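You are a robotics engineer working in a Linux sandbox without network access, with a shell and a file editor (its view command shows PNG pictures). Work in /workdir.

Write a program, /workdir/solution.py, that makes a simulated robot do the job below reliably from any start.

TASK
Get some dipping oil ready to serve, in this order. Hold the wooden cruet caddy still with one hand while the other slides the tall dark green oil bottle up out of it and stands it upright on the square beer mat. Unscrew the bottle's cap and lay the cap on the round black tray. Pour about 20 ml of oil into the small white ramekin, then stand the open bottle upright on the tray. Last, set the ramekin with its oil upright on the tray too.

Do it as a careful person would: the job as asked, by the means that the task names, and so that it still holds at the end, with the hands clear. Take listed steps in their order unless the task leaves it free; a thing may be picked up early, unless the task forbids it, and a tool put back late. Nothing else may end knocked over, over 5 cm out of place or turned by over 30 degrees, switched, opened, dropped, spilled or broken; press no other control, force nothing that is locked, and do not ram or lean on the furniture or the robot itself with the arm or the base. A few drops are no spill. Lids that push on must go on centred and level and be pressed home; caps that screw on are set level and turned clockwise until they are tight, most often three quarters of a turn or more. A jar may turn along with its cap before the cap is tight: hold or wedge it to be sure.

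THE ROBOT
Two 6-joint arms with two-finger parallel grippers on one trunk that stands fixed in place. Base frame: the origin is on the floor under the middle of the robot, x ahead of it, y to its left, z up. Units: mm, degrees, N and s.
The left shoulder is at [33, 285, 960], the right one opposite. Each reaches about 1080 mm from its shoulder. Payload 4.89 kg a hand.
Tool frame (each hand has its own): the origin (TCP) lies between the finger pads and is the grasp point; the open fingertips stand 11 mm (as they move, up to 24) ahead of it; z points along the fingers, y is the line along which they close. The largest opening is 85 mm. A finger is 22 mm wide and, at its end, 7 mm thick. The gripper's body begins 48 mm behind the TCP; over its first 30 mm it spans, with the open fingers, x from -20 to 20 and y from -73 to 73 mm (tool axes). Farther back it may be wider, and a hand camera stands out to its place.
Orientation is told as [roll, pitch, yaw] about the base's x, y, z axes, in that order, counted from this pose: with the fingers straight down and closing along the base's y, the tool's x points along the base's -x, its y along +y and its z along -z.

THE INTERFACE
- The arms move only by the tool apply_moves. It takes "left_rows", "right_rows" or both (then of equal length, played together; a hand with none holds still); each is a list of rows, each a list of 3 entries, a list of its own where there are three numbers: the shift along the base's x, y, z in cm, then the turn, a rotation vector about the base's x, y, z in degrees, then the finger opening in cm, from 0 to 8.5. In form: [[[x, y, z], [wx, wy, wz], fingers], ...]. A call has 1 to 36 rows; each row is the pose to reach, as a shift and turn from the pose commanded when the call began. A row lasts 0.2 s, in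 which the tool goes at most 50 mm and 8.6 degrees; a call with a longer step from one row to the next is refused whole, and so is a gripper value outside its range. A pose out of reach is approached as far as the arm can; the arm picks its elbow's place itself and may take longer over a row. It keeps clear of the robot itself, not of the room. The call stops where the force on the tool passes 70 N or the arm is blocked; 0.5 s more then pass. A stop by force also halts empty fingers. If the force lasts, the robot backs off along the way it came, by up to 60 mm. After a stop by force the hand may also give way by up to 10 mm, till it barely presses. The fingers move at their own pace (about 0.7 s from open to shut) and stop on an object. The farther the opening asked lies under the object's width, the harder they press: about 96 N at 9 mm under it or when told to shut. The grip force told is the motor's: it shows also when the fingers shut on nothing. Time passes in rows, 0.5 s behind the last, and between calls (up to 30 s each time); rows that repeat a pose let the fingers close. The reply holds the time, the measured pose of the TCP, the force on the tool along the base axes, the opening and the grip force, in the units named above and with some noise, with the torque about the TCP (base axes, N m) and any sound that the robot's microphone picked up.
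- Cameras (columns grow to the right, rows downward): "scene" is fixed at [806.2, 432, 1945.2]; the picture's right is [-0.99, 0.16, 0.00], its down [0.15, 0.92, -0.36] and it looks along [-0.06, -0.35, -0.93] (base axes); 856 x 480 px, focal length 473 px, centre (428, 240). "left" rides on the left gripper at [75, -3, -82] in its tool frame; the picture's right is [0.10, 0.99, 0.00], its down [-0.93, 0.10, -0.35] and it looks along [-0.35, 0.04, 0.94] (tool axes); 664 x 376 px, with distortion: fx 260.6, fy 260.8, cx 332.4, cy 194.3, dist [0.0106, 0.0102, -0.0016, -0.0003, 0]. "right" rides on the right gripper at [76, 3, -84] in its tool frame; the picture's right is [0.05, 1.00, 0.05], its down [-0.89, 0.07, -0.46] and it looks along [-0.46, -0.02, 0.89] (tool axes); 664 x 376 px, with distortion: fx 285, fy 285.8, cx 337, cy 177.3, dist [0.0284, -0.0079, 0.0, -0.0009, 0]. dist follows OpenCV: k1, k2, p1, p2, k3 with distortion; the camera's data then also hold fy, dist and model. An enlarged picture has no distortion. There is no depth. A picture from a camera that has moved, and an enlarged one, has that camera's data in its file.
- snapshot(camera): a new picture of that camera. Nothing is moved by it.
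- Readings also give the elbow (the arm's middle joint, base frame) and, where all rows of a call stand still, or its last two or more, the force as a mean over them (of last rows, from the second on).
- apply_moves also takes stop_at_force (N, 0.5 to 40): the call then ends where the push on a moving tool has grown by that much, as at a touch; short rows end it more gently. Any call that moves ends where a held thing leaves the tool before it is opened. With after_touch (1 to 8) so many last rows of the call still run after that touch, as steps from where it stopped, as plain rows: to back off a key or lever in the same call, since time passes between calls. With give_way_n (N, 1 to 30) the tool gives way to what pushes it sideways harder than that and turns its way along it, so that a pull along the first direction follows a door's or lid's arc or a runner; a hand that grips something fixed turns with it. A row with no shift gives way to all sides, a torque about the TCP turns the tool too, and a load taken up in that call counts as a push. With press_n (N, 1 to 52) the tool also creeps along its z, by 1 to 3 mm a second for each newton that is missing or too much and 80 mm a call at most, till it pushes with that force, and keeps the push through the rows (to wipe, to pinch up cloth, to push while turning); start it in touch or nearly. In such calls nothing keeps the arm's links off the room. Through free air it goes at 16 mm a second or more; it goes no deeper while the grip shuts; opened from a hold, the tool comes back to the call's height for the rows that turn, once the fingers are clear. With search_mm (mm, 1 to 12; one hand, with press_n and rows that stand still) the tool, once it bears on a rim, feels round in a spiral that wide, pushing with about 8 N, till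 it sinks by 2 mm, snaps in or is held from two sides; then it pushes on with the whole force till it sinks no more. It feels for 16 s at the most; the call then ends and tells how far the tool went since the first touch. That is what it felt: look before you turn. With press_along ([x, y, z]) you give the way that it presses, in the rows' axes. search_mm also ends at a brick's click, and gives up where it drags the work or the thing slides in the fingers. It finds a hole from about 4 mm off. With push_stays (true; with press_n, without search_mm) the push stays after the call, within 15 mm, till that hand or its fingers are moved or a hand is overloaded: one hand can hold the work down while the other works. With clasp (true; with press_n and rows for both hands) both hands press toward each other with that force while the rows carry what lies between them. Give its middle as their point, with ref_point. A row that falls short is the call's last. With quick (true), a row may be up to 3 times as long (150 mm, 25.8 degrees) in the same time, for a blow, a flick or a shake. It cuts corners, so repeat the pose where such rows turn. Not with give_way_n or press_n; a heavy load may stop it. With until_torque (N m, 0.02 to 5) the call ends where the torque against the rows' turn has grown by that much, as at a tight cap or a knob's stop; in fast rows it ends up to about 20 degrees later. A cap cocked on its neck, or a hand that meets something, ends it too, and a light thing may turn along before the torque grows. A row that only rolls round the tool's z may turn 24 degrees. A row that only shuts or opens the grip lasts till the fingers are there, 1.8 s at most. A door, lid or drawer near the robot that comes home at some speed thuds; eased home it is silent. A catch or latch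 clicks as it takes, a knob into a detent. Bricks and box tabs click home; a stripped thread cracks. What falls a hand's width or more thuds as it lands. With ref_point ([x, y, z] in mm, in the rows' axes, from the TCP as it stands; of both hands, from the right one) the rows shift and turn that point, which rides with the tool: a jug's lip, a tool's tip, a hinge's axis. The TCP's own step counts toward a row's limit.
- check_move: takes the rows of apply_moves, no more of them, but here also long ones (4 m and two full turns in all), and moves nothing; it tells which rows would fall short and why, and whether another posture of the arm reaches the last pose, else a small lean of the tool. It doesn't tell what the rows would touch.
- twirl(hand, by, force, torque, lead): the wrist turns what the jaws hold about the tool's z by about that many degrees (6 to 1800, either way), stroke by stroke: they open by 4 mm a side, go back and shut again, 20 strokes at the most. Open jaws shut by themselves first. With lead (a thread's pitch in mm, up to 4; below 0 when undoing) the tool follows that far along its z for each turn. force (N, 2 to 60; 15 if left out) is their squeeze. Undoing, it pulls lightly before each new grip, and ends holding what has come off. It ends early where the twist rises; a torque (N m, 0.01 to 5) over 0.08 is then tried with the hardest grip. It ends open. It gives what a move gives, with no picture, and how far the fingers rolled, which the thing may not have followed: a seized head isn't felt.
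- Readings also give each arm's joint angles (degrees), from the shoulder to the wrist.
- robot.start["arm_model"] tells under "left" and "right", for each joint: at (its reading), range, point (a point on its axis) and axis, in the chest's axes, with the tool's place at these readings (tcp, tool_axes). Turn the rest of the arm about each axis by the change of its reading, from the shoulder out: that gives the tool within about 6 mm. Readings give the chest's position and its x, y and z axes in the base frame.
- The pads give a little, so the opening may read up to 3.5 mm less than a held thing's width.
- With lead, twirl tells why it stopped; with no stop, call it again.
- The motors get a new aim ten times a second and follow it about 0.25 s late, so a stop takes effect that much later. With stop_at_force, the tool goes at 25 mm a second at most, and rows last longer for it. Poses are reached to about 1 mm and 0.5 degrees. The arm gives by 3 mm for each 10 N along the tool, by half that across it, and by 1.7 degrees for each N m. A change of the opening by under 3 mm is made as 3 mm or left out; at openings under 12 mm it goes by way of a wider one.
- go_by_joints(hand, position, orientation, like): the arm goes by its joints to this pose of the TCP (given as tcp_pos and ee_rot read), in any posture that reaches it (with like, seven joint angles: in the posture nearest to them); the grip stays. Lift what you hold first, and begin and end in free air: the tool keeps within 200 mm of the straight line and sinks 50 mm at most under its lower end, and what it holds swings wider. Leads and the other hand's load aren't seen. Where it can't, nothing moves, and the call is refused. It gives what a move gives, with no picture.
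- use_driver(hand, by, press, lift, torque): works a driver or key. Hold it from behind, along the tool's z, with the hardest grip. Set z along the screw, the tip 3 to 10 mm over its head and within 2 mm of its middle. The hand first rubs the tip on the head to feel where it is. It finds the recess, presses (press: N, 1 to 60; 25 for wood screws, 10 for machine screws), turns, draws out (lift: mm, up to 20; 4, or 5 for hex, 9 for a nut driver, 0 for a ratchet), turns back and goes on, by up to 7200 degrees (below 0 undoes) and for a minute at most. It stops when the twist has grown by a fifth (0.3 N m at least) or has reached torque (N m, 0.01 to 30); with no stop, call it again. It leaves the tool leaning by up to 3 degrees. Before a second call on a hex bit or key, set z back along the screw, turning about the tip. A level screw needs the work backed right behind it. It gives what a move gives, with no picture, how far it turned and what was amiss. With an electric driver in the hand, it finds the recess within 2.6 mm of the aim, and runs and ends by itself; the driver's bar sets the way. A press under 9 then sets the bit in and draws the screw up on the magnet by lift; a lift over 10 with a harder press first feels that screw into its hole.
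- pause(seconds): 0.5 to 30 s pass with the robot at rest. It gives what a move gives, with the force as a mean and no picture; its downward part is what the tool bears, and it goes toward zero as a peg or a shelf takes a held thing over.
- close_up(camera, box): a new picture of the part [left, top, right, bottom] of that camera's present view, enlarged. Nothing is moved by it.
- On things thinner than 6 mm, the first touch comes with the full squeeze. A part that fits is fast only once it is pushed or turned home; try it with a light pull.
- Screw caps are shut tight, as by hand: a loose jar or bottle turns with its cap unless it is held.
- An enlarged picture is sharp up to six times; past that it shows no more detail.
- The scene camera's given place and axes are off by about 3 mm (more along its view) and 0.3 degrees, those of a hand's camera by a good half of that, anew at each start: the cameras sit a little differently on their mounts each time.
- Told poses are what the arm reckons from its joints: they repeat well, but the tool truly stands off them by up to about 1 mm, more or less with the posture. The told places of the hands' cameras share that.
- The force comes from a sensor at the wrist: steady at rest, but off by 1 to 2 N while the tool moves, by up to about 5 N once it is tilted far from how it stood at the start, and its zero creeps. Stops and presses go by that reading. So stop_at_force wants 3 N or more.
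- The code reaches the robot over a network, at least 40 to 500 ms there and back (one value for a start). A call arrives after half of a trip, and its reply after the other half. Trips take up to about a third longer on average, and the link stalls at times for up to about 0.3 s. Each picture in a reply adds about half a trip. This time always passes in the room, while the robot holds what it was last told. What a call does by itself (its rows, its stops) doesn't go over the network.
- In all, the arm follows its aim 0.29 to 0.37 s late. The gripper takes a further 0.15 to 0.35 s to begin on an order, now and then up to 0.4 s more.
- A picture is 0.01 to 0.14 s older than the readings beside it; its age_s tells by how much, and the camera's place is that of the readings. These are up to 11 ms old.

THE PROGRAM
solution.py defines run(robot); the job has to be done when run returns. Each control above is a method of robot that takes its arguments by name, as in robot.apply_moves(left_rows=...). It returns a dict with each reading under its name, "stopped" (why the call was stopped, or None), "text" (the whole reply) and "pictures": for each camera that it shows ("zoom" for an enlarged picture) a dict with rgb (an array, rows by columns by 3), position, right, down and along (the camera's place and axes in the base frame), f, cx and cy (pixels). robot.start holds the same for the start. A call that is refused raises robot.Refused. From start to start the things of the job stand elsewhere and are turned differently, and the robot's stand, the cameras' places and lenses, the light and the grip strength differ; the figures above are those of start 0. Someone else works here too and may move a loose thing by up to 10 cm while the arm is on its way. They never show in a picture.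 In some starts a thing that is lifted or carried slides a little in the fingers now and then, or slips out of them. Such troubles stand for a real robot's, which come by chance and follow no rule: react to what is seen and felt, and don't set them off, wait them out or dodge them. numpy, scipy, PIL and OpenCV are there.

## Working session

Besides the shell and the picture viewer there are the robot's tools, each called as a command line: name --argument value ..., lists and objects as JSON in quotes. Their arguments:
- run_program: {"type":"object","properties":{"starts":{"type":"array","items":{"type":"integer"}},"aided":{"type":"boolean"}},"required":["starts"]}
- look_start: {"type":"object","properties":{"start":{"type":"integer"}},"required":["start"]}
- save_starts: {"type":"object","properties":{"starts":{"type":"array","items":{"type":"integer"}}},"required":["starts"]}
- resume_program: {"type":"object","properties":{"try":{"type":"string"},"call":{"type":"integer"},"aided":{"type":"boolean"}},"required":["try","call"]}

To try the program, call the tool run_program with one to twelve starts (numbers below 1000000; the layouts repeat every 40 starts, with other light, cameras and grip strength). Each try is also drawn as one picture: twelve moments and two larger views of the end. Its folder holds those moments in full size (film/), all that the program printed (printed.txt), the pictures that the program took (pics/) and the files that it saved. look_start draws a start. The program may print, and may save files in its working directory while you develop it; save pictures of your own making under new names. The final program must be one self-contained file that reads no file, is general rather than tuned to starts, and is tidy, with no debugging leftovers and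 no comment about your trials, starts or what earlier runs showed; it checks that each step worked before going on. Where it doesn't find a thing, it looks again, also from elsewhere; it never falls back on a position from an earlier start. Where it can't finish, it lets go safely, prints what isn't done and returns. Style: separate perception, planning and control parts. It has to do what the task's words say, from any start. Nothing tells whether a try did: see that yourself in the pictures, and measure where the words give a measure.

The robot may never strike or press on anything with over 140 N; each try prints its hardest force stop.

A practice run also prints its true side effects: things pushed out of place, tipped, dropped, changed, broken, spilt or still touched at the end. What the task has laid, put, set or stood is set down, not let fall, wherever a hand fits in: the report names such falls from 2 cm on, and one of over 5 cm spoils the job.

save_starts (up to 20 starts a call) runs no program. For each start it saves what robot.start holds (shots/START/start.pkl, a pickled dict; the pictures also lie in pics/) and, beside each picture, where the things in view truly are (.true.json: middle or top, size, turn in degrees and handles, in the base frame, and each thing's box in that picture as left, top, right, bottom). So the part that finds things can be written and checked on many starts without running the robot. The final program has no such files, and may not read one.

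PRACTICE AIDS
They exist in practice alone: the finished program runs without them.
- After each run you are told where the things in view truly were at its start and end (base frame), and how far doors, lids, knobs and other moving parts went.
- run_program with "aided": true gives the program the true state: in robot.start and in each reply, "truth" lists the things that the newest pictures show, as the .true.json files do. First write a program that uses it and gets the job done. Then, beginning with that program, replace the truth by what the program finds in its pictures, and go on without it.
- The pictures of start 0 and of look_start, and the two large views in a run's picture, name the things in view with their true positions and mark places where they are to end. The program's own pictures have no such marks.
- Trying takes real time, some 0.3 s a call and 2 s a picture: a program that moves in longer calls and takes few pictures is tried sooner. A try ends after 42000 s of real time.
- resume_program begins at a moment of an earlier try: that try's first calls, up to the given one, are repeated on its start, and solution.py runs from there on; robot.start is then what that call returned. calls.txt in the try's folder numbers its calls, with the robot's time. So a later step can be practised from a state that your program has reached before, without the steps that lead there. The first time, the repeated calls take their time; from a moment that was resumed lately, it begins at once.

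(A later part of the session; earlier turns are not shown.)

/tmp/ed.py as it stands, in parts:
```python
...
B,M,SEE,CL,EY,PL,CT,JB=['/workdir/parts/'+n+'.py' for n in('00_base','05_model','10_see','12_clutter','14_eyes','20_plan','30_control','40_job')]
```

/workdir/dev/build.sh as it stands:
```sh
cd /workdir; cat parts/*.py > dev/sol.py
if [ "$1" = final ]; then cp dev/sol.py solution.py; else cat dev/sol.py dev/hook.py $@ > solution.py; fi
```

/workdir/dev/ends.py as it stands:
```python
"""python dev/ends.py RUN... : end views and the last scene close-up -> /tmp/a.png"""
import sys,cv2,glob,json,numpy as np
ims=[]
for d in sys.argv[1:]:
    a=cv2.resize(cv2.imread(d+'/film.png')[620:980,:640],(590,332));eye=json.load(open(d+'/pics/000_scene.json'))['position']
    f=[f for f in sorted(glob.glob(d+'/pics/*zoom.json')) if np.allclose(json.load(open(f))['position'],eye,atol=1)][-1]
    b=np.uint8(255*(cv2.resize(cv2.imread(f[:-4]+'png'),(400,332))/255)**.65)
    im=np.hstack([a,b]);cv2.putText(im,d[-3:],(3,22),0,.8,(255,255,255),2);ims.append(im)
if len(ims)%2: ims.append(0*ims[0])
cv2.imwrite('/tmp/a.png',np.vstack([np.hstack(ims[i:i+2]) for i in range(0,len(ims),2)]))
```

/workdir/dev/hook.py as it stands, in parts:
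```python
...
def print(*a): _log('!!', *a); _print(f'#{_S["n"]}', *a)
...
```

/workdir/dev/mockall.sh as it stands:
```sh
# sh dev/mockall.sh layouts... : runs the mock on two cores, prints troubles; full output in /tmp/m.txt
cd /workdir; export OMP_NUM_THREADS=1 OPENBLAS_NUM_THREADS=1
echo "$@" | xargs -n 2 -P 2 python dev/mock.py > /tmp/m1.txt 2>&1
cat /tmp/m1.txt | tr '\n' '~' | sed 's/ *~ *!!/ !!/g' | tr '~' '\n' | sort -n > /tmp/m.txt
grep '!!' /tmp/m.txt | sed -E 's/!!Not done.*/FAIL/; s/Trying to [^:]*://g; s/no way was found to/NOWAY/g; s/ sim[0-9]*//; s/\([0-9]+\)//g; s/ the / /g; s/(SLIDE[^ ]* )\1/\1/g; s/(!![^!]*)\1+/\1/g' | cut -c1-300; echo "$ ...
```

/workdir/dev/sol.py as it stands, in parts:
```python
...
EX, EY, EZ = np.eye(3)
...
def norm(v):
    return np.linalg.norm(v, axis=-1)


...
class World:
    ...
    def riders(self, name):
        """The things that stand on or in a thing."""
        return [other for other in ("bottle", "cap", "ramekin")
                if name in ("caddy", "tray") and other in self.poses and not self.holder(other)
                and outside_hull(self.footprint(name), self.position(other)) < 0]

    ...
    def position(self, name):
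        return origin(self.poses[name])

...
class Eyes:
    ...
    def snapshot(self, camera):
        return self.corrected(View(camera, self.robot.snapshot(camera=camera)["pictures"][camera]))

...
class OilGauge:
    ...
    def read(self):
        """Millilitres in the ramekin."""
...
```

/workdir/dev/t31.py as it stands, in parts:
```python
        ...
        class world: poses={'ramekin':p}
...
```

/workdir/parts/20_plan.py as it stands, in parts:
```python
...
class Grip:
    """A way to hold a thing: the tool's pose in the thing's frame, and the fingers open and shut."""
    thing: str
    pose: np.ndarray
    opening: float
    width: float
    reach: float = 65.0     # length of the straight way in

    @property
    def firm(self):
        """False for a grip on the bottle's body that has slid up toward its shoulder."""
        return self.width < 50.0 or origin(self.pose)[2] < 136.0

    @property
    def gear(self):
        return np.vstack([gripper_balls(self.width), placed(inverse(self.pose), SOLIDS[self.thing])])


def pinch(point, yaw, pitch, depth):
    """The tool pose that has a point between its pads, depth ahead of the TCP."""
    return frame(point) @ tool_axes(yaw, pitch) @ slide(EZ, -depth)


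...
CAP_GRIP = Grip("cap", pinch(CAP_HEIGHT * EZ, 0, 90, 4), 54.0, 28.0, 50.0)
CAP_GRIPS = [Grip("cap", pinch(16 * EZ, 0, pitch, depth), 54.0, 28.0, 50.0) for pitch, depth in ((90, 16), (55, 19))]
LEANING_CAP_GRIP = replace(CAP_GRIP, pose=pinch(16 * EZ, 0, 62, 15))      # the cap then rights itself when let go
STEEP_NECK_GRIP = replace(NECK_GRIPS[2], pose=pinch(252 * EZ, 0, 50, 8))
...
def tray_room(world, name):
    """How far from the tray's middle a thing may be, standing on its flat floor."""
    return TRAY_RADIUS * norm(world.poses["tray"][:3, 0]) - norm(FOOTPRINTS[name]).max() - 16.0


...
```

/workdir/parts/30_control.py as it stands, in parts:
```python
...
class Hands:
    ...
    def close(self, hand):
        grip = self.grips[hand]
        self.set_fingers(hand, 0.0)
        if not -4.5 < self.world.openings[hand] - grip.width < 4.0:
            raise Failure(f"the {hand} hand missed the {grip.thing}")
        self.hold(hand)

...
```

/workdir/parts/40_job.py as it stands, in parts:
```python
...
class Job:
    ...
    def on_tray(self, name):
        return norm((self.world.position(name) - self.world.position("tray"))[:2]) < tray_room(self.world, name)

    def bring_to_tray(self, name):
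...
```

```bash
cd /workdir && sed -n 440,540p parts/20_plan.py; grep -n "def lying_cap" -B2 -A40 parts/10_see.py parts/12_clutter.py; sed -n 110,232p parts/05_model.py; cat dev/replay.py; sed -n 95,122p runs/041_start285/calls.txt
```

```text
def ramekin_prospect(world):
    """The merit of the best way to get the ramekin onto the tray, straight or by passing it on."""
    spots, grips = tray_spots(world, "ramekin")[::2], RIM_GRIPS[::3]
    merits = [way.merit for hand in HANDS for way in carrying(world, hand, grips, spots)]
    space = Space(world, tray_hand(world), ["ramekin"])
    merits = merits or [end.merit - 10.0 for grip in grips for end in stances(space, grip, spots, 20.0)]
    return max(merits, default=-100.0)


def plan_place(world, hand, ends, prospect, wanted):
    """Chooses among ways to set down a hand's load, also by the prospect of the world that each would leave."""
    here, options = world.tools[hand], []
    ends = favour_direct(Space(world, hand), here, ends)
    for end in ranked(replace(end, merit=end.merit - 0.01 * norm(origin(end.path[0] - here))) for end in ends):
        if prospect is None:
            return end
        if len(options) < 6 and all(norm(origin(end.place - other.place)) > 70.0 for other in options):
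            options.append(replace(end, merit=end.merit + prospect(world.imagine(end.grip.thing, end.place))))
    return best(options, wanted)


def plan_tray_place(world, hand, grip):
    """Where to set a thing on the tray so that there is still a way to set down the ramekin."""
    prospect = None if grip.thing == "ramekin" else ramekin_prospect
    ends = tray_stances(Space(world, hand), grip)
    return plan_place(world, hand, ends, prospect, f"set the {grip.thing} on the tray")


def top_merit(options):
    return max((option.merit for option in options), default=-np.inf)


def rated_spots(spots, options_at):
    """Those of the places at which there are options, and the best merit at each."""
    merits = np.array([top_merit(options_at(spot)) for spot in spots])
    return spots[np.isfinite(merits)], merits[np.isfinite(merits)]


def spots_to_take_from(world, hand, grips):
    """Places on the table from which a hand can take a thing with one of the grips, and their merits."""
    space = Space(world, hand, [grips[0].thing], NO_BALLS)
    return rated_spots(table_spots(world, grips[0].thing, HANDS, 150),
                       lambda spot: (take for grip in grips for take in stances(space, grip, spot, 15.0)))


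def spots_to_pour_at(world, hand):
    """Places on the table at which a hand can pour into the ramekin, and their merits."""
    def ways_at(spot):
        later = world.imagine("ramekin", frame(spot))
        later.held[hand] = "bottle", BODY_GRIPS[0].pose
        return [replace(way, merit=0.6 * way.merit) for way in pourings(later, hand, 1)]

    return rated_spots(table_spots(world, "ramekin", [hand], 30), ways_at)


def relay_stances(space, grip, spots, merits):
    """Ways to set a thing down at one of the places, rated by that and by the merit of the place."""
    return [replace(give, merit=min(give.merit, merit) + 0.2 * give.merit)
            for spot, merit in zip(spots, merits) for give in stances(space, grip, spot)]


def plan_resting_place(world, hand, grip, prospect):
    """Where a thing is easily set down near by, on the table, the mat or the tray."""
    name = grip.thing
    spots = np.vstack([table_spots(world, name, [hand], 120), tray_spots(world, name),
                       vacant(world, name, mat_spots(world)[:1], 14.0, "mat")])
    ends = [replace(end, merit=end.merit - 0.05 * norm(origin(end.place) - world.position(name)))
            for end in stances(Space(world, hand), grip, spots, 15.0)]
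    return plan_place(world, hand, ends, prospect, f"set down the {name}")


def free_drop(world, hand):
    """How far a hand's load is over the ground, or None if it cannot be set straight down there."""
    name, space = world.held[hand][0], Space(world, hand)
    pose = world.poses[name]
    drop = origin(pose)[2] - world.ground(origin(pose))
    way = slide(EZ, np.linspace(0.0, -drop, 12)) @ world.tools[hand]
    clear = (angle_between(pose[:3, 2], EZ) < 5.0 and outside_hull(world.table, world.footprint(name)).max() < 0
             and space.distance(space.sweep(way, world.gear(hand))).min() > 6.0
             and np.isfinite(space.rate(way_in(way[-1:], 75.0), gripper_balls(85.0))[0]))
    return drop if clear else None


def over_cap(bottle, yaw):
    """The tool pose(s) that grip the cap of a bottle."""
    return bottle @ upright((CAP_TOP - CAP_HEIGHT) * EZ, yaw - yaw_of(bottle)) @ CAP_GRIP.pose


def cap_stances(space, bottle):
    """Ways to take hold of the cap with room for the wrist to go round."""
    poses = over_cap(bottle, np.arange(-180.0, 180.0, 10.0))
    pose = poses[np.abs(space.arm.posture(poses)[0][:, 5]).argmin()]
    gear = np.vstack(placed(turn(EZ, np.arange(0.0, 360.0, 45.0)), gripper_balls(CAP_GRIP.opening)))
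    merit = space.rate(way_in(pose, CAP_GRIP.reach)[None, ::6], gear)[0]
    return [Stance(merit, space.hand, CAP_GRIP, way_in(pose, LIFT)[::-6])] if np.isfinite(merit) else []


def plan_unscrewing(world, hand, grip):
    """Where to hold the bottle, just over the table, for the other hand to reach its cap from above."""
    holder, opener = Space(world, hand), Space(world, OTHER[hand], ["bottle"], NO_BALLS)
    spots = grid(TABLE_X[::4], TABLE_Y[::4], [world.table_z + 30.0])
parts/12_clutter.py-18-
parts/12_clutter.py-19-
parts/12_clutter.py:20:def lying_cap(view, foot):
parts/12_clutter.py-21-    """The sighting, near a place, of the cap on its side: a patch of fine ribs that run along its axis."""
parts/12_clutter.py-22-    steps = spread(36.0, 0.25)
parts/12_clutter.py-23-    feet = foot + grid(steps, steps, [0.0])
parts/12_clutter.py-24-    patch = sample(view.log_colour(blur=0.7)[..., 1], view.project(feet + 18.0 * EZ)[0]).reshape(len(steps), -1)
parts/12_clutter.py-25-    along_x, along_y = np.gradient(patch - cv2.GaussianBlur(patch, (0, 0), 4.0))
parts/12_clutter.py-26-    ribs = np.dstack([along_y ** 2 - along_x ** 2, -2 * along_x * along_y])     # their direction, at twice the angle
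parts/12_clutter.py-27-    ribs /= norm(ribs)[..., None] + 0.012 ** 2
parts/12_clutter.py-28-    ribs = cv2.GaussianBlur(ribs, (0, 0), 24.0, borderType=cv2.BORDER_CONSTANT).reshape(-1, 2)
parts/12_clutter.py-29-    middle, sight = norm(ribs).argmax(), view.eye - foot
parts/12_clutter.py-30-    doubt = (2.0 + 7.0 * norm(sight[:2]) / sight[2]) ** 2 * np.eye(3)
parts/12_clutter.py-31-    return Sighting(upright(feet[middle], azimuth(ribs[middle]) / 2), doubt, norm(ribs[middle]), 1.0, view.camera, 0.17)
parts/12_clutter.py-32-
parts/12_clutter.py-33-
parts/12_clutter.py-34-def find_menu(views, table_z, balls):
parts/12_clutter.py-35-    """The pose of the standing menu that best fits all the views, or None; the balls may hide parts of it."""
parts/12_clutter.py-36-    outline, middle = OUTLINES["menu"], frame((TABLE_X.mean(), TABLE_Y.mean(), table_z))
parts/12_clutter.py-37-    poses = np.array([nudge(middle, "Zwt", (yaw, size, size)) for yaw, size in product(range(0, 180, 6), (-6, 0, 6))])
parts/12_clutter.py-38-    fits = [(30.0, None)]
parts/12_clutter.py-39-    for pose in search([Look(view, outline, middle, balls) for view in views], poses, TABLE_REACH, 5):
parts/12_clutter.py-40-        looks = [Look(view, outline, pose, balls) for view in views]
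parts/12_clutter.py-41-        for _ in range(4):
parts/12_clutter.py-42-            merit, amounts = settle(looks, pose, "xyZwt", (10.0, 10.0, 5.0, 3.0, 3.0))
parts/12_clutter.py-43-            pose = nudge(pose, "xyZwt", amounts)
parts/12_clutter.py-44-            fits.append((merit, pose))
parts/12_clutter.py-45-    return max(fits, key=lambda fit: fit[0])[1]
parts/12_clutter.py-46-
parts/12_clutter.py-47-
parts/12_clutter.py-48-def looks_bare(view, feet, balls):
parts/12_clutter.py-49-    """Which of these places on the table a view shows with no sharp edge near them."""
parts/12_clutter.py-50-    sharp = cv2.morphologyEx(view.log_colour(blur=0.7), cv2.MORPH_GRADIENT, np.ones((3, 3)))[..., 1] > 0.3
parts/12_clutter.py-51-    near = cv2.dilate(np.uint8(sharp), cv2.getStructuringElement(cv2.MORPH_ELLIPSE, (7, 7)))
parts/12_clutter.py-52-    return view.shows(feet, view.nearness(balls)) & (sample(near, view.project(feet)[0]) < 0.5)
        return np.minimum(angles - self.limits[:, 0], self.limits[:, 1] - angles).min(-1)


class World:
    """What is known of the room and the robot."""

    def __init__(self, start):
        self.arms = {hand: Arm(hand, start) for hand in HANDS}
        self.tools, self.openings = {}, {}
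        self.poses = {}             # thing -> pose
        self.held = {}              # hand -> (thing, tool pose in the thing's frame)
        self.dropped = set()        # things that have to be found and taken up again
        self.capped = True
        self.cap_tumbled = False    # it may then lie on its side, along its x
        self.table_z = None
        self.table = None           # points known to lie on the table
        self.middle = None          # of the things, as they stood at first
        self.sides = None           # least and greatest y at which there is surely no wall
        self.clutter = NO_BALLS
        self.dead_ends = []         # (hand, position) to which no way was found in this step
        self.update(start)

    def update(self, reply):
        for hand in HANDS:
            self.tools[hand], self.openings[hand] = tool_pose(reply, hand), max(reply[hand + "_grip_width"], 0.0)
        for hand, (name, grip) in self.held.items():
            if name != "caddy":
                self.poses[name] = self.tools[hand] @ inverse(grip)

    def outline_work(self, more=NO_BALLS):
        """Takes the room and the table, whose long sides are about square to the robot, from what stands there."""
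        corners = np.vstack([self.footprint(name) for name in self.poses])[:, :2]
        self.middle = np.mean([self.position(name) for name in self.poses], 0)
        low, high = corners[:, 1].min(), corners[:, 1].max()
        self.sides = min(self.middle[1] - 610.0, low - 150.0), max(self.middle[1] + 610.0, high + 150.0)
        ends = min(self.middle[1] - 380.0, low), max(self.middle[1] + 380.0, high)
        corners = np.vstack([corners, more[:, :2]])
        edges = zip(corners[corners[:, 0].argsort()[[0, -1]]], (0.14, -0.14))
        self.table = np.vstack([corners, *((x + slant * abs(end - y), end) for (x, y), slant in edges for end in ends)])

    def back_corner(self, points, menu):
        """Those of the points that lie outside the work on the menu's side, from the menu to the tray's end."""
        toward = (menu[0], self.position("tray")[1]) - self.middle[:2]
        outside = outside_hull(np.vstack([self.footprint(name) for name in self.poses]), points) > 30.0
        return points[outside & np.all((points[:, :2] - (self.middle[0], menu[1])) * toward > 0, -1)]

    def note_obstacle(self, hand, way):
        """Marks the room just ahead of an arm that was blocked on a way as taken."""
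        at = norm(origin(way - self.tools[hand])).argmin()
        poses = np.array([self.tools[hand], *way.take([at - 1, at + 1], 0, mode="clip")])
        now, before, after = self.arms[hand].posture(poses)[1]
        marks = now[:, :3] + unit((after - before)[:, :3]) * (now[:, 3:] + GRAIN)
        self.clutter = np.vstack([self.clutter, balls_at(marks[marks[:, 0] > 300.0], GRAIN)])

    def parts(self, name):
        return ("bottle", "cap") if self.capped and name in ("bottle", "cap") else (name,)

    def riders(self, name):
        """The things that stand on or in a thing."""
        return [other for other in ("bottle", "cap", "ramekin")
                if name in ("caddy", "tray") and other in self.poses and not self.holder(other)
                and outside_hull(self.footprint(name), self.position(other)) < 0]

    def set_pose(self, name, pose):
        if norm(transform(pose, FOOTPRINTS[name]) - self.footprint(name)).max() > 10.0:
            for rider in self.riders(name):
                self.poses[rider] = frame(origin(pose @ inverse(self.poses[name]) @ self.poses[rider]))
        self.poses[name] = pose
        if self.holder(name):
            self.attach(self.holder(name), name)

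    def attach(self, hand, name):
        self.held[hand] = name, inverse(self.poses[name]) @ self.tools[hand]

    def let_go(self, hand):
        """Takes what a hand held to stand upright straight under where it was."""
        if hand in self.held:
            name, grip = self.held.pop(hand)
            pose = self.tools[hand] @ inverse(grip)
            height = self.table_z if name == "caddy" else self.ground(origin(pose))
            self.set_pose(name, upright((*origin(pose)[:2], height), yaw_of(pose)))

    def ground(self, position):
        floors = {"caddy": CADDY_FLOOR, "tray": TRAY_FLOOR, "mat": MAT_THICKNESS}
        return self.table_z + sum(floors[name] for name in floors if outside_hull(self.footprint(name), position) < 0)

    def imagine(self, name, pose):
        """The world as it would be with a thing set down and both hands free."""
        later = copy(self)
        later.poses, later.held = dict(self.poses), {}
        later.set_pose(name, pose)
        return later

    def holder(self, name):
        return next((hand for hand, (held, _) in self.held.items() if held == name), None)

    def position(self, name):
        return origin(self.poses[name])

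    def footprint(self, name):
        return transform(self.poses[name], FOOTPRINTS[name])

    def bottle_in_caddy(self):
        x, y, z = origin(inverse(self.poses["caddy"]) @ self.poses["bottle"])
        return max(abs(x), abs(y)) < CADDY_HALF[0] and z < CADDY_WALL

    def gear(self, hand):
        """The gripper and its load, in the tool frame."""
        balls = gripper_balls(self.openings[hand])
        if hand in self.held:
            name, grip = self.held[hand]
            balls = np.vstack([balls, placed(inverse(grip), SOLIDS[name])])
        return balls

    def arm_balls(self, hand):
        tool = self.tools[hand]
        return np.vstack([self.arms[hand].posture(tool)[1], placed(tool, gripper_balls(self.openings[hand]))])

    def thing_balls(self, without=()):
        return np.vstack([NO_BALLS] + [placed(pose, SOLIDS[name])
                                       for name, pose in self.poses.items() if name not in without])


"""python dev/replay.py runs... : replays the survey on stored pictures, pickles (world, clutter args) to dev/cache/survey{start}.pkl"""
import sys;sys.path.insert(0,'/workdir/dev')
from mock import *
from picof import pics
for run in sys.argv[1:]:
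    s=int(run.split('start')[1]);d,T=load(s);R=Robot(d);it=iter(pics(run).values())
    P=[(f.split('_')[-1][:-4],pic(f[:-4])) for f in list(it)[:28]];snaps=P[:4];eye={c:p['position'] for c,p in snaps}
    R.snapshot=lambda camera:{'pictures':{camera:(snaps.pop(0)[1] if len(snaps)==4 else dict(snaps)[camera])}}
    def cu(camera,box):
        L=S.View(camera,dict(snaps)[camera])
        def cost(p):
            v=S.View(camera,p);c=(np.array([[0,0],v.size])-v.centre)/v.focal
            return np.abs(L.project(S.transform(v.pose,np.c_[c,[1,1]]*500))[0].mean(0)-np.reshape(box,(2,2)).mean(0)).sum()+10*S.norm(v.eye-L.eye)
        return {'pictures':{'zoom':min([p for c,p in P if c=='zoom'],key=cost)}}
    R.close_up=cu
    ch=S.clutter_heights;A=[]
    S.clutter_heights=lambda *a:(A.append(a),ch(*a))[1]
    job=S.Job(R)
    try: job.survey()
    except S.Failure as e: print(e)
    S.clutter_heights=ch
    print(run,[np.round(S.norm((job.world.position(n)-T[NAMES[n]]['centre'])[:2]),1) for n in job.world.poses if NAMES[n] in T],{k:(v['centre'],v['pivot'],v['now']) for k,v in T.items() if 'menu' in k})
    pickle.dump((job.world,A[0]),open(f'/workdir/dev/cache/survey{s}.pkl','wb'))
95 204.5 s apply_moves
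96 206.4 s apply_moves
97 209.3 s apply_moves
98 211.4 s apply_moves
99 213.2 s apply_moves
100 213.7 s close_up
101 214.4 s snapshot
102 216.2 s close_up
103 217.1 s close_up
104 217.9 s close_up
105 218.6 s close_up
106 222.1 s apply_moves
107 224.2 s apply_moves
108 226.5 s apply_moves
109 227.1 s close_up
110 227.8 s snapshot
111 231.5 s apply_moves
112 232.0 s close_up
113 232.6 s snapshot
114 235.3 s apply_moves
115 235.7 s close_up
116 236.5 s snapshot
117 238.5 s close_up
118 241.0 s apply_moves
119 241.5 s close_up
120 242.2 s snapshot
121 245.8 s apply_moves
122 246.3 s close_up
```

```bash
cd /workdir && python dev/ends.py runs/041_start28[0-4]; cat > solution.py <<'E'
import numpy as np
def run(robot):
    print({k:v for k,v in robot.start.items() if k.startswith('left_') or k=='stopped'})
    for o in robot.start.get('truth') or []: print(o)
    r=robot.snapshot(camera='left')
    for o in r.get('truth') or []: print(o)
E
```

```text
(no output)
```

resume_program --try "041_start285" --call 161 --aided true

```text
start 285: the program ran to its end; ended at 296 s after 1 calls; force stops 0; side effects: oil cruet/cap is still touched; picture: runs/042_start285/film.png
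truly, at the start (base frame, mm): cruet caddy middle [1021.0, -64.0, 934.0], turned -19.0 degrees; tall oil bottle middle [987.0, -38.0, 906.0], turned -106.0 degrees; beer mat middle [858.0, -209.0, 742.0], turned -34.0 degrees; round tray middle [799.0, 355.0, 753.0], turned 123.0 degrees; ramekin middle [857.0, -369.0, 765.0], turned 55.0 degrees
truly, at the end (base frame, mm): cruet caddy middle [1026.0, -63.0, 934.0], turned -17.0 degrees; tall oil bottle middle [860.0, -208.0, 900.0], turned -105.0 degrees; beer mat middle [858.0, -209.0, 742.0], turned -34.0 degrees; round tray middle [799.0, 355.0, 753.0], turned 123.0 degrees; ramekin middle [857.0, -369.0, 765.0], turned 55.0 degrees; lid middle [654.0, 354.0, 759.0], turned -37.0 degrees
truly, parts that move: menu right panel turns from 172 (shut) to 0 (open) degrees: 43 at the start, 43 to 43 on the way, 43 at the end; menu left panel turns from 172 (shut) to 0 (open) degrees: 41 at the start, 41 to 41 on the way, 41 at the end
{'stopped': None, 'left_tcp_pos': [655.4, 353.9, 779.6], 'left_ee_rot': [0.5, 0.3, 0.4], 'left_force': [-0.3, 0.1, 0.3], 'left_mean force': [-0.18, -0.07, 0.09], 'left_moment': [0.05, -0.04, 0.02], 'left_grip_width': 34.0, 'left_gripper_force': 88.0, 'left_joint angles': [-6.4, 32.5, 0.0, 106.6, 138.8, 90.5, -6.0], 'left_elbow': [287.8, 438.0, 1318.1]}
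{'name': 'cruet caddy', 'centre': [1026.0, -63.0, 934.0], 'size': [160.0, 171.0, 385.0], 'yaw': -17.0, 'tilt': 0, 'foot_top_z': [742.0, 1127.0]}
{'name': 'tall oil bottle', 'centre': [860.0, -208.0, 900.0], 'size': [54.0, 54.0, 313.0], 'yaw': -105.0, 'tilt': 0, 'foot_top_z': [743.0, 1056.0]}
{'name': 'beer mat', 'centre': [858.0, -209.0, 742.0], 'size': [100.0, 100.0, 2.0], 'yaw': -34.0, 'tilt': 0, 'foot_top_z': [741.0, 743.0]}
{'name': 'round tray', 'centre': [799.0, 355.0, 753.0], 'size': [344.0, 344.0, 22.0], 'yaw': 123.0, 'tilt': 0, 'foot_top_z': [742.0, 764.0]}
{'name': 'ramekin', 'centre': [857.0, -369.0, 765.0], 'size': [90.0, 88.0, 46.0], 'yaw': 55.0, 'tilt': 0, 'foot_top_z': [742.0, 788.0]}
{'name': 'lid', 'centre': [654.0, 354.0, 759.0], 'size': [28.0, 28.0, 22.0], 'yaw': -37.0, 'tilt': 90, 'foot_top_z': [740.0, 778.0]}
{'name': 'cruet caddy', 'centre': [1026.0, -63.0, 934.0], 'size': [160.0, 171.0, 385.0], 'yaw': -17.0, 'tilt': 0, 'foot_top_z': [742.0, 1127.0]}
{'name': 'tall oil bottle', 'centre': [860.0, -208.0, 900.0], 'size': [54.0, 54.0, 313.0], 'yaw': -105.0, 'tilt': 0, 'foot_top_z': [743.0, 1056.0]}
{'name': 'beer mat', 'centre': [858.0, -209.0, 742.0], 'size': [100.0, 100.0, 2.0], 'yaw': -34.0, 'tilt': 0, 'foot_top_z': [741.0, 743.0]}
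{'name': 'round tray', 'centre': [799.0, 355.0, 753.0], 'size': [344.0, 344.0, 22.0], 'yaw': 123.0, 'tilt': 0, 'foot_top_z': [742.0, 764.0]}
{'name': 'ramekin', 'centre': [857.0, -369.0, 765.0], 'size': [90.0, 88.0, 46.0], 'yaw': 55.0, 'tilt': 0, 'foot_top_z': [742.0, 788.0]}
{'name': 'lid', 'centre': [654.0, 354.0, 759.0], 'size': [28.0, 28.0, 22.0], 'yaw': -37.0, 'tilt': 90, 'foot_top_z': [740.0, 778.0]}
```

```bash
cd /workdir && cat dev/ed.py && python - <<'E'
import re
def sub(f,a,b):
    s=open(f).read(); assert s.count(a)==1,(a,s.count(a)); open(f,'w').write(s.replace(a,b))
sub('parts/20_plan.py','''    reach: float = 65.0     # length of the straight way in
''','''    reach: float = 65.0     # length of the straight way in
    slack: float = 4.0      # by how much the width may differ, as the thing lies
''')
sub('parts/20_plan.py','''CAP_GRIPS = [Grip("cap", pinch(16 * EZ, 0, pitch, depth), 54.0, 28.0, 50.0) for pitch, depth in ((90, 16), (55, 19))]
''','''CAP_GRIPS = [replace(CAP_GRIP, pose=pinch(16 * EZ, 0, pitch, depth), slack=9.0)
             for pitch, depth in ((90, 16), (55, 19))]
''')
sub('parts/30_control.py','''        if not -4.5 < self.world.openings[hand] - grip.width < 4.0:''','''        if not -grip.slack - 0.5 < self.world.openings[hand] - grip.width < grip.slack:''')
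sub('parts/40_job.py','''        return norm((self.world.position(name) - self.world.position("tray"))[:2]) < tray_room(self.world, name)
''','''        """Tells whether a thing stands on the tray's flat floor; the cap may also lie against the rim."""
        if name == "cap":
            return name in self.world.riders("tray")
        return norm((self.world.position(name) - self.world.position("tray"))[:2]) < tray_room(self.world, name)
''')
E
sh dev/build.sh
```

```text
import re
def sub(path, old, new, count=1):
    s=open(path).read()
    assert s.count(old)>=1, (path, old[:60])
    assert count!=1 or s.count(old)==1, ('many', old[:60])
    open(path,'w').write(s.replace(old,new))
def between(path, start, end, new):
    s=open(path).read();a=s.index(start);b=s.index(end,a) if end else len(s)
    open(path,'w').write(s[:a]+new+s[b:])
B,M,SEE,CL,EY,PL,CT,JB=['/workdir/parts/'+n+'.py' for n in('00_base','05_model','10_see','12_clutter','14_eyes','20_plan','30_control','40_job')]
```

View /tmp/a.png

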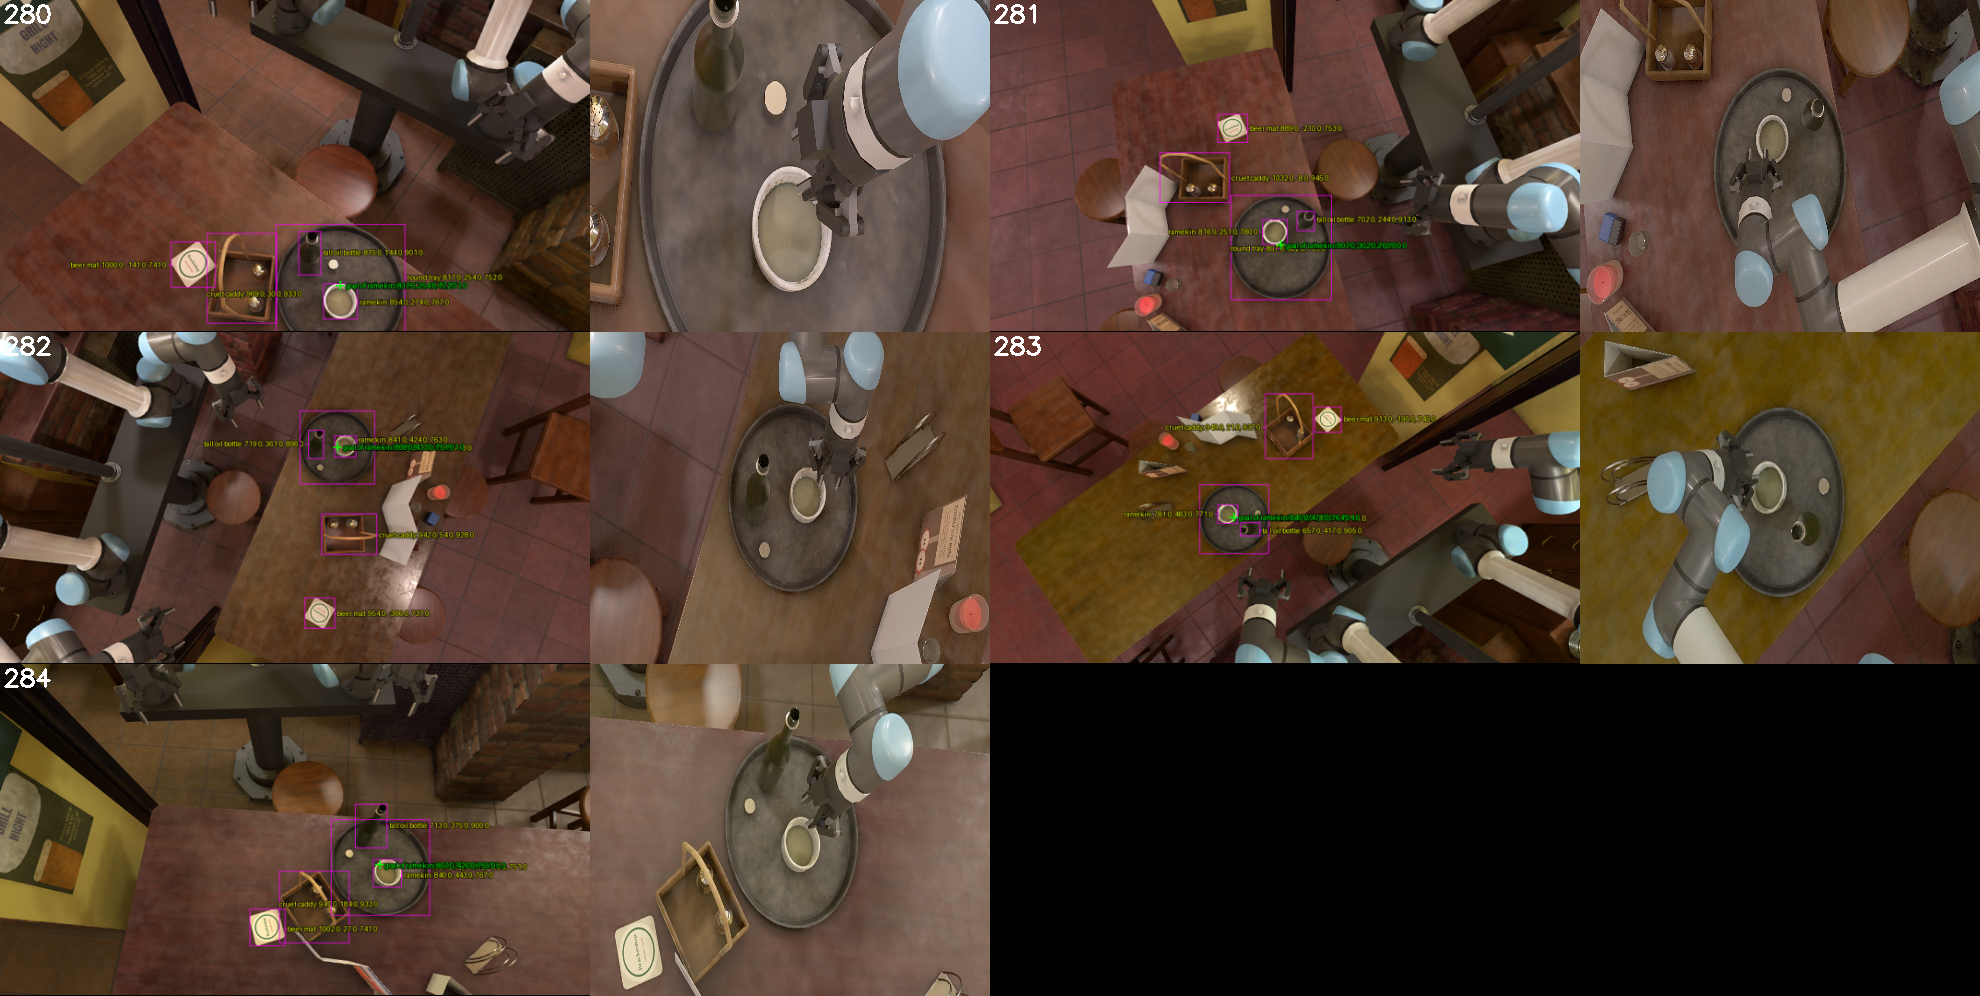

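```bash
cd /workdir && python - <<'E'
import sys; sys.path.insert(0,'dev')
from ed import *
sub(JB,'''        if name == "cap":
            return name in self.world.riders("tray")
        return norm((self.world.position(name) - self.world.position("tray"))[:2]) < tray_room(self.world, name)
''','''        room = tray_room(self.world, name) + (20.0 if name == "cap" else 0.0)
        return norm((self.world.position(name) - self.world.position("tray"))[:2]) < room
''')
E
sh dev/build.sh final; cp solution.py keep/final_v3.py; diff keep/final_v2.py solution.py; awk 'length>120' solution.py; timeout 500 sh dev/mockall.sh 5 6 7 2>&1 | tail
```

```text
1308a1309
>     slack: float = 4.0      # by how much the width may differ, as the thing lies
1331c1332,1333
< CAP_GRIPS = [Grip("cap", pinch(16 * EZ, 0, pitch, depth), 54.0, 28.0, 50.0) for pitch, depth in ((90, 16), (55, 19))]
---
> CAP_GRIPS = [replace(CAP_GRIP, pose=pinch(16 * EZ, 0, pitch, depth), slack=9.0)
>              for pitch, depth in ((90, 16), (55, 19))]
1908c1910
<         if not -4.5 < self.world.openings[hand] - grip.width < 4.0:
---
>         if not -grip.slack - 0.5 < self.world.openings[hand] - grip.width < grip.slack:
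2190c2192,2194
<         return norm((self.world.position(name) - self.world.position("tray"))[:2]) < tray_room(self.world, name)
---
>         """Tells whether a thing stands on the tray's flat floor; the cap may also lie against the rim."""
>         room = tray_room(self.world, name) + (20.0 if name == "cap" else 0.0)
>         return norm((self.world.position(name) - self.world.position("tray"))[:2]) < room
0 troubled, 0 failed of 3
```

```bash
cd /workdir && cmp solution.py keep/final_v3.py && echo same
```

```text
same
```

run_program --starts '[285,286,287,288,290,291]'

```text
start 285: the program ran to its end; ended at 691 s after 379 calls; force stops 0; side effects: none; picture: runs/043_start285/film.png
truly, at the start (base frame, mm): cruet caddy middle [1021.0, -64.0, 934.0], turned -19.0 degrees; tall oil bottle middle [987.0, -38.0, 906.0], turned -106.0 degrees; beer mat middle [858.0, -209.0, 742.0], turned -34.0 degrees; round tray middle [799.0, 355.0, 753.0], turned 123.0 degrees; ramekin middle [857.0, -369.0, 765.0], turned 55.0 degrees
truly, at the end (base frame, mm): cruet caddy middle [1028.0, -65.0, 934.0], turned -16.0 degrees; tall oil bottle middle [695.0, 336.0, 902.0], turned -55.0 degrees; beer mat middle [858.0, -209.0, 742.0], turned -34.0 degrees; round tray middle [799.0, 355.0, 753.0], turned 123.0 degrees; ramekin middle [797.0, 267.0, 768.0], turned 135.0 degrees
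truly, parts that move: menu right panel turns from 172 (shut) to 0 (open) degrees: 43 at the start, 43 to 43 on the way, 43 at the end; menu left panel turns from 172 (shut) to 0 (open) degrees: 41 at the start, 41 to 41 on the way, 41 at the end
Trying to lay the cap on the tray: the cap slipped out of the left hand
Trying to lay the cap on the tray: the cap slipped out of the left hand
Done, with about 18 ml of oil in the ramekin.

start 286: the program ran to its end; ended at 438 s after 324 calls; force stops 0; side effects: none; picture: runs/043_start286/film.png
truly, at the start (base frame, mm): cruet caddy middle [818.0, -5.0, 928.0], turned -113.0 degrees; tall oil bottle middle [840.0, 28.0, 900.0], turned 161.0 degrees; beer mat middle [1018.0, -222.0, 737.0], turned -52.0 degrees; round tray middle [861.0, 348.0, 747.0], turned -86.0 degrees; ramekin middle [802.0, -227.0, 759.0], turned -97.0 degrees; lid middle [840.0, 28.0, 1049.0], turned 161.0 degrees
truly, at the end (base frame, mm): cruet caddy middle [818.0, -4.0, 928.0], turned -113.0 degrees; tall oil bottle middle [814.0, 237.0, 896.0], turned 86.0 degrees; beer mat middle [1018.0, -222.0, 737.0], turned -52.0 degrees; round tray middle [861.0, 348.0, 747.0], turned -86.0 degrees; ramekin middle [897.0, 326.0, 763.0], turned -101.0 degrees
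truly, parts that move: menu left panel turns from 172 (shut) to 0 (open) degrees: 41 at the start, 41 to 41 on the way, 41 at the end; menu right panel turns from 172 (shut) to 0 (open) degrees: 43 at the start, 43 to 43 on the way, 43 at the end
Done, with about 20 ml of oil in the ramekin.

start 287: the program ran to its end; ended at 538 s after 288 calls; force stops 0; side effects: none; picture: runs/043_start287/film.png
truly, at the start (base frame, mm): cruet caddy middle [951.0, 21.0, 934.0], turned 7.0 degrees; tall oil bottle middle [921.0, 23.0, 906.0], turned -89.0 degrees; beer mat middle [696.0, -52.0, 742.0], turned 160.0 degrees; round tray middle [775.0, 330.0, 753.0], turned -169.0 degrees; ramekin middle [689.0, -264.0, 764.0], turned -139.0 degrees
truly, at the end (base frame, mm): cruet caddy middle [952.0, 22.0, 934.0], turned 7.0 degrees; tall oil bottle middle [684.0, 276.0, 902.0], turned -54.0 degrees; beer mat middle [696.0, -52.0, 742.0], turned 160.0 degrees; round tray middle [775.0, 330.0, 753.0], turned -169.0 degrees; ramekin middle [817.0, 347.0, 768.0], turned -147.0 degrees
truly, parts that move: menu right panel turns from 172 (shut) to 0 (open) degrees: 43 at the start, 43 to 43 on the way, 43 at the end; menu left panel turns from 172 (shut) to 0 (open) degrees: 41 at the start, 41 to 41 on the way, 41 at the end
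Done, with about 19 ml of oil in the ramekin.

start 288: the program ran to its end; ended at 524 s after 339 calls; force stops 0; side effects: none; picture: runs/043_start288/film.png
truly, at the start (base frame, mm): cruet caddy middle [878.0, 213.0, 929.0], turned 11.0 degrees; tall oil bottle middle [845.0, 209.0, 901.0], turned -85.0 degrees; beer mat middle [909.0, -186.0, 737.0], turned 112.0 degrees; round tray middle [758.0, 740.0, 749.0], turned -177.0 degrees; ramekin middle [638.0, 204.0, 759.0], turned 29.0 degrees
truly, at the end (base frame, mm): cruet caddy middle [878.0, 214.0, 929.0], turned 11.0 degrees; tall oil bottle middle [801.0, 716.0, 897.0], turned -40.0 degrees; beer mat middle [909.0, -186.0, 737.0], turned 112.0 degrees; round tray middle [758.0, 740.0, 749.0], turned -177.0 degrees; ramekin middle [679.0, 725.0, 763.0], turned 15.0 degrees
truly, parts that move: menu left panel turns from 172 (shut) to 0 (open) degrees: 41 at the start, 41 to 41 on the way, 41 at the end; menu right panel turns from 172 (shut) to 0 (open) degrees: 43 at the start, 43 to 43 on the way, 43 at the end
Done, with about 18 ml of oil in the ramekin.

start 290: the program ran to its end; ended at 508 s after 338 calls; force stops 0; side effects: none; picture: runs/043_start290/film.png
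truly, at the start (base frame, mm): cruet caddy middle [983.0, 6.0, 933.0], turned 91.0 degrees; tall oil bottle middle [986.0, -39.0, 904.0], turned -92.0 degrees; beer mat middle [1027.0, -164.0, 741.0], turned -68.0 degrees; round tray middle [828.0, 255.0, 751.0], turned 74.0 degrees; ramekin middle [653.0, -339.0, 763.0], turned -87.0 degrees
truly, at the end (base frame, mm): cruet caddy middle [982.0, 6.0, 933.0], turned 91.0 degrees; tall oil bottle middle [829.0, 155.0, 900.0], turned -85.0 degrees; beer mat middle [1027.0, -164.0, 741.0], turned -68.0 degrees; round tray middle [828.0, 255.0, 751.0], turned 74.0 degrees; ramekin middle [750.0, 264.0, 767.0], turned -4.0 degrees
truly, parts that move: menu left panel turns from 172 (shut) to 0 (open) degrees: 41 at the start, 41 to 41 on the way, 41 at the end; menu right panel turns from 172 (shut) to 0 (open) degrees: 43 at the start, 43 to 43 on the way, 43 at the end
Trying to pour the oil: the right hand finds no clear way
Trying to pour the oil: the bottle has slid in the fingers, or the ramekin has been moved
Done, with about 18 ml of oil in the ramekin.

start 291: the program ran to its end; ended at 431 s after 301 calls; force stops 0; side effects: none; picture: runs/043_start291/film.png
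truly, at the start (base frame, mm): cruet caddy middle [903.0, 101.0, 936.0], turned -90.0 degrees; tall oil bottle middle [893.0, 141.0, 908.0], turned 125.0 degrees; beer mat middle [993.0, -172.0, 744.0], turned -133.0 degrees; round tray middle [788.0, 476.0, 755.0], turned 177.0 degrees; ramekin middle [674.0, 149.0, 766.0], turned 167.0 degrees
truly, at the end (base frame, mm): cruet caddy middle [903.0, 100.0, 936.0], turned -90.0 degrees; tall oil bottle middle [710.0, 382.0, 904.0], turned 69.0 degrees; beer mat middle [993.0, -172.0, 744.0], turned -133.0 degrees; round tray middle [788.0, 476.0, 755.0], turned 177.0 degrees; ramekin middle [838.0, 455.0, 770.0], turned 94.0 degrees
truly, parts that move: menu right panel turns from 172 (shut) to 0 (open) degrees: 43 at the start, 43 to 43 on the way, 43 at the end; menu left panel turns from 172 (shut) to 0 (open) degrees: 41 at the start, 41 to 41 on the way, 41 at the end
Done, with about 20 ml of oil in the ramekin.
```

```bash
cd /workdir; python dev/ends.py runs/043_start*
```

```text
(no output)
```

View /tmp/a.png

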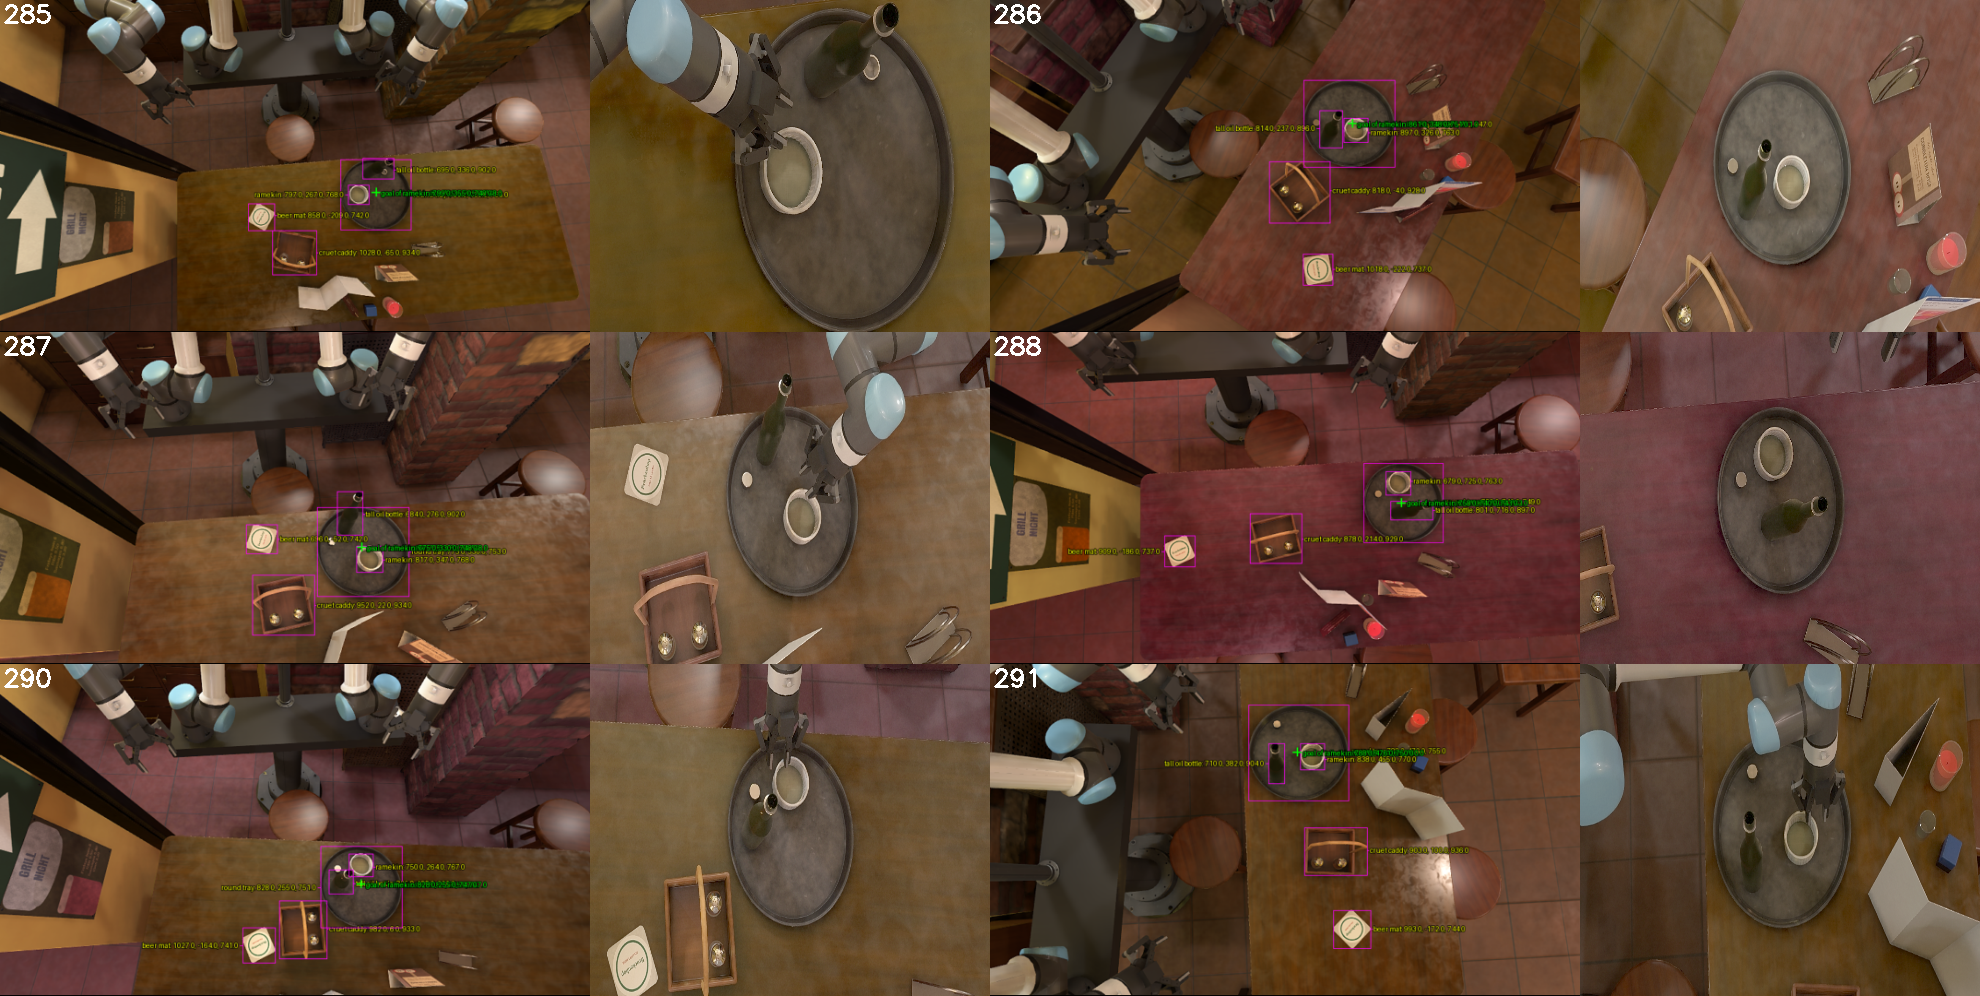

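```bash
cd /workdir && cmp solution.py keep/final_v3.py && echo same && ls runs | tail -8 && ls runs | grep -E "start(29[2-9])$"
```

```text
same
041_start285
042_start285
043_start285
043_start286
043_start287
043_start288
043_start290
043_start291
```

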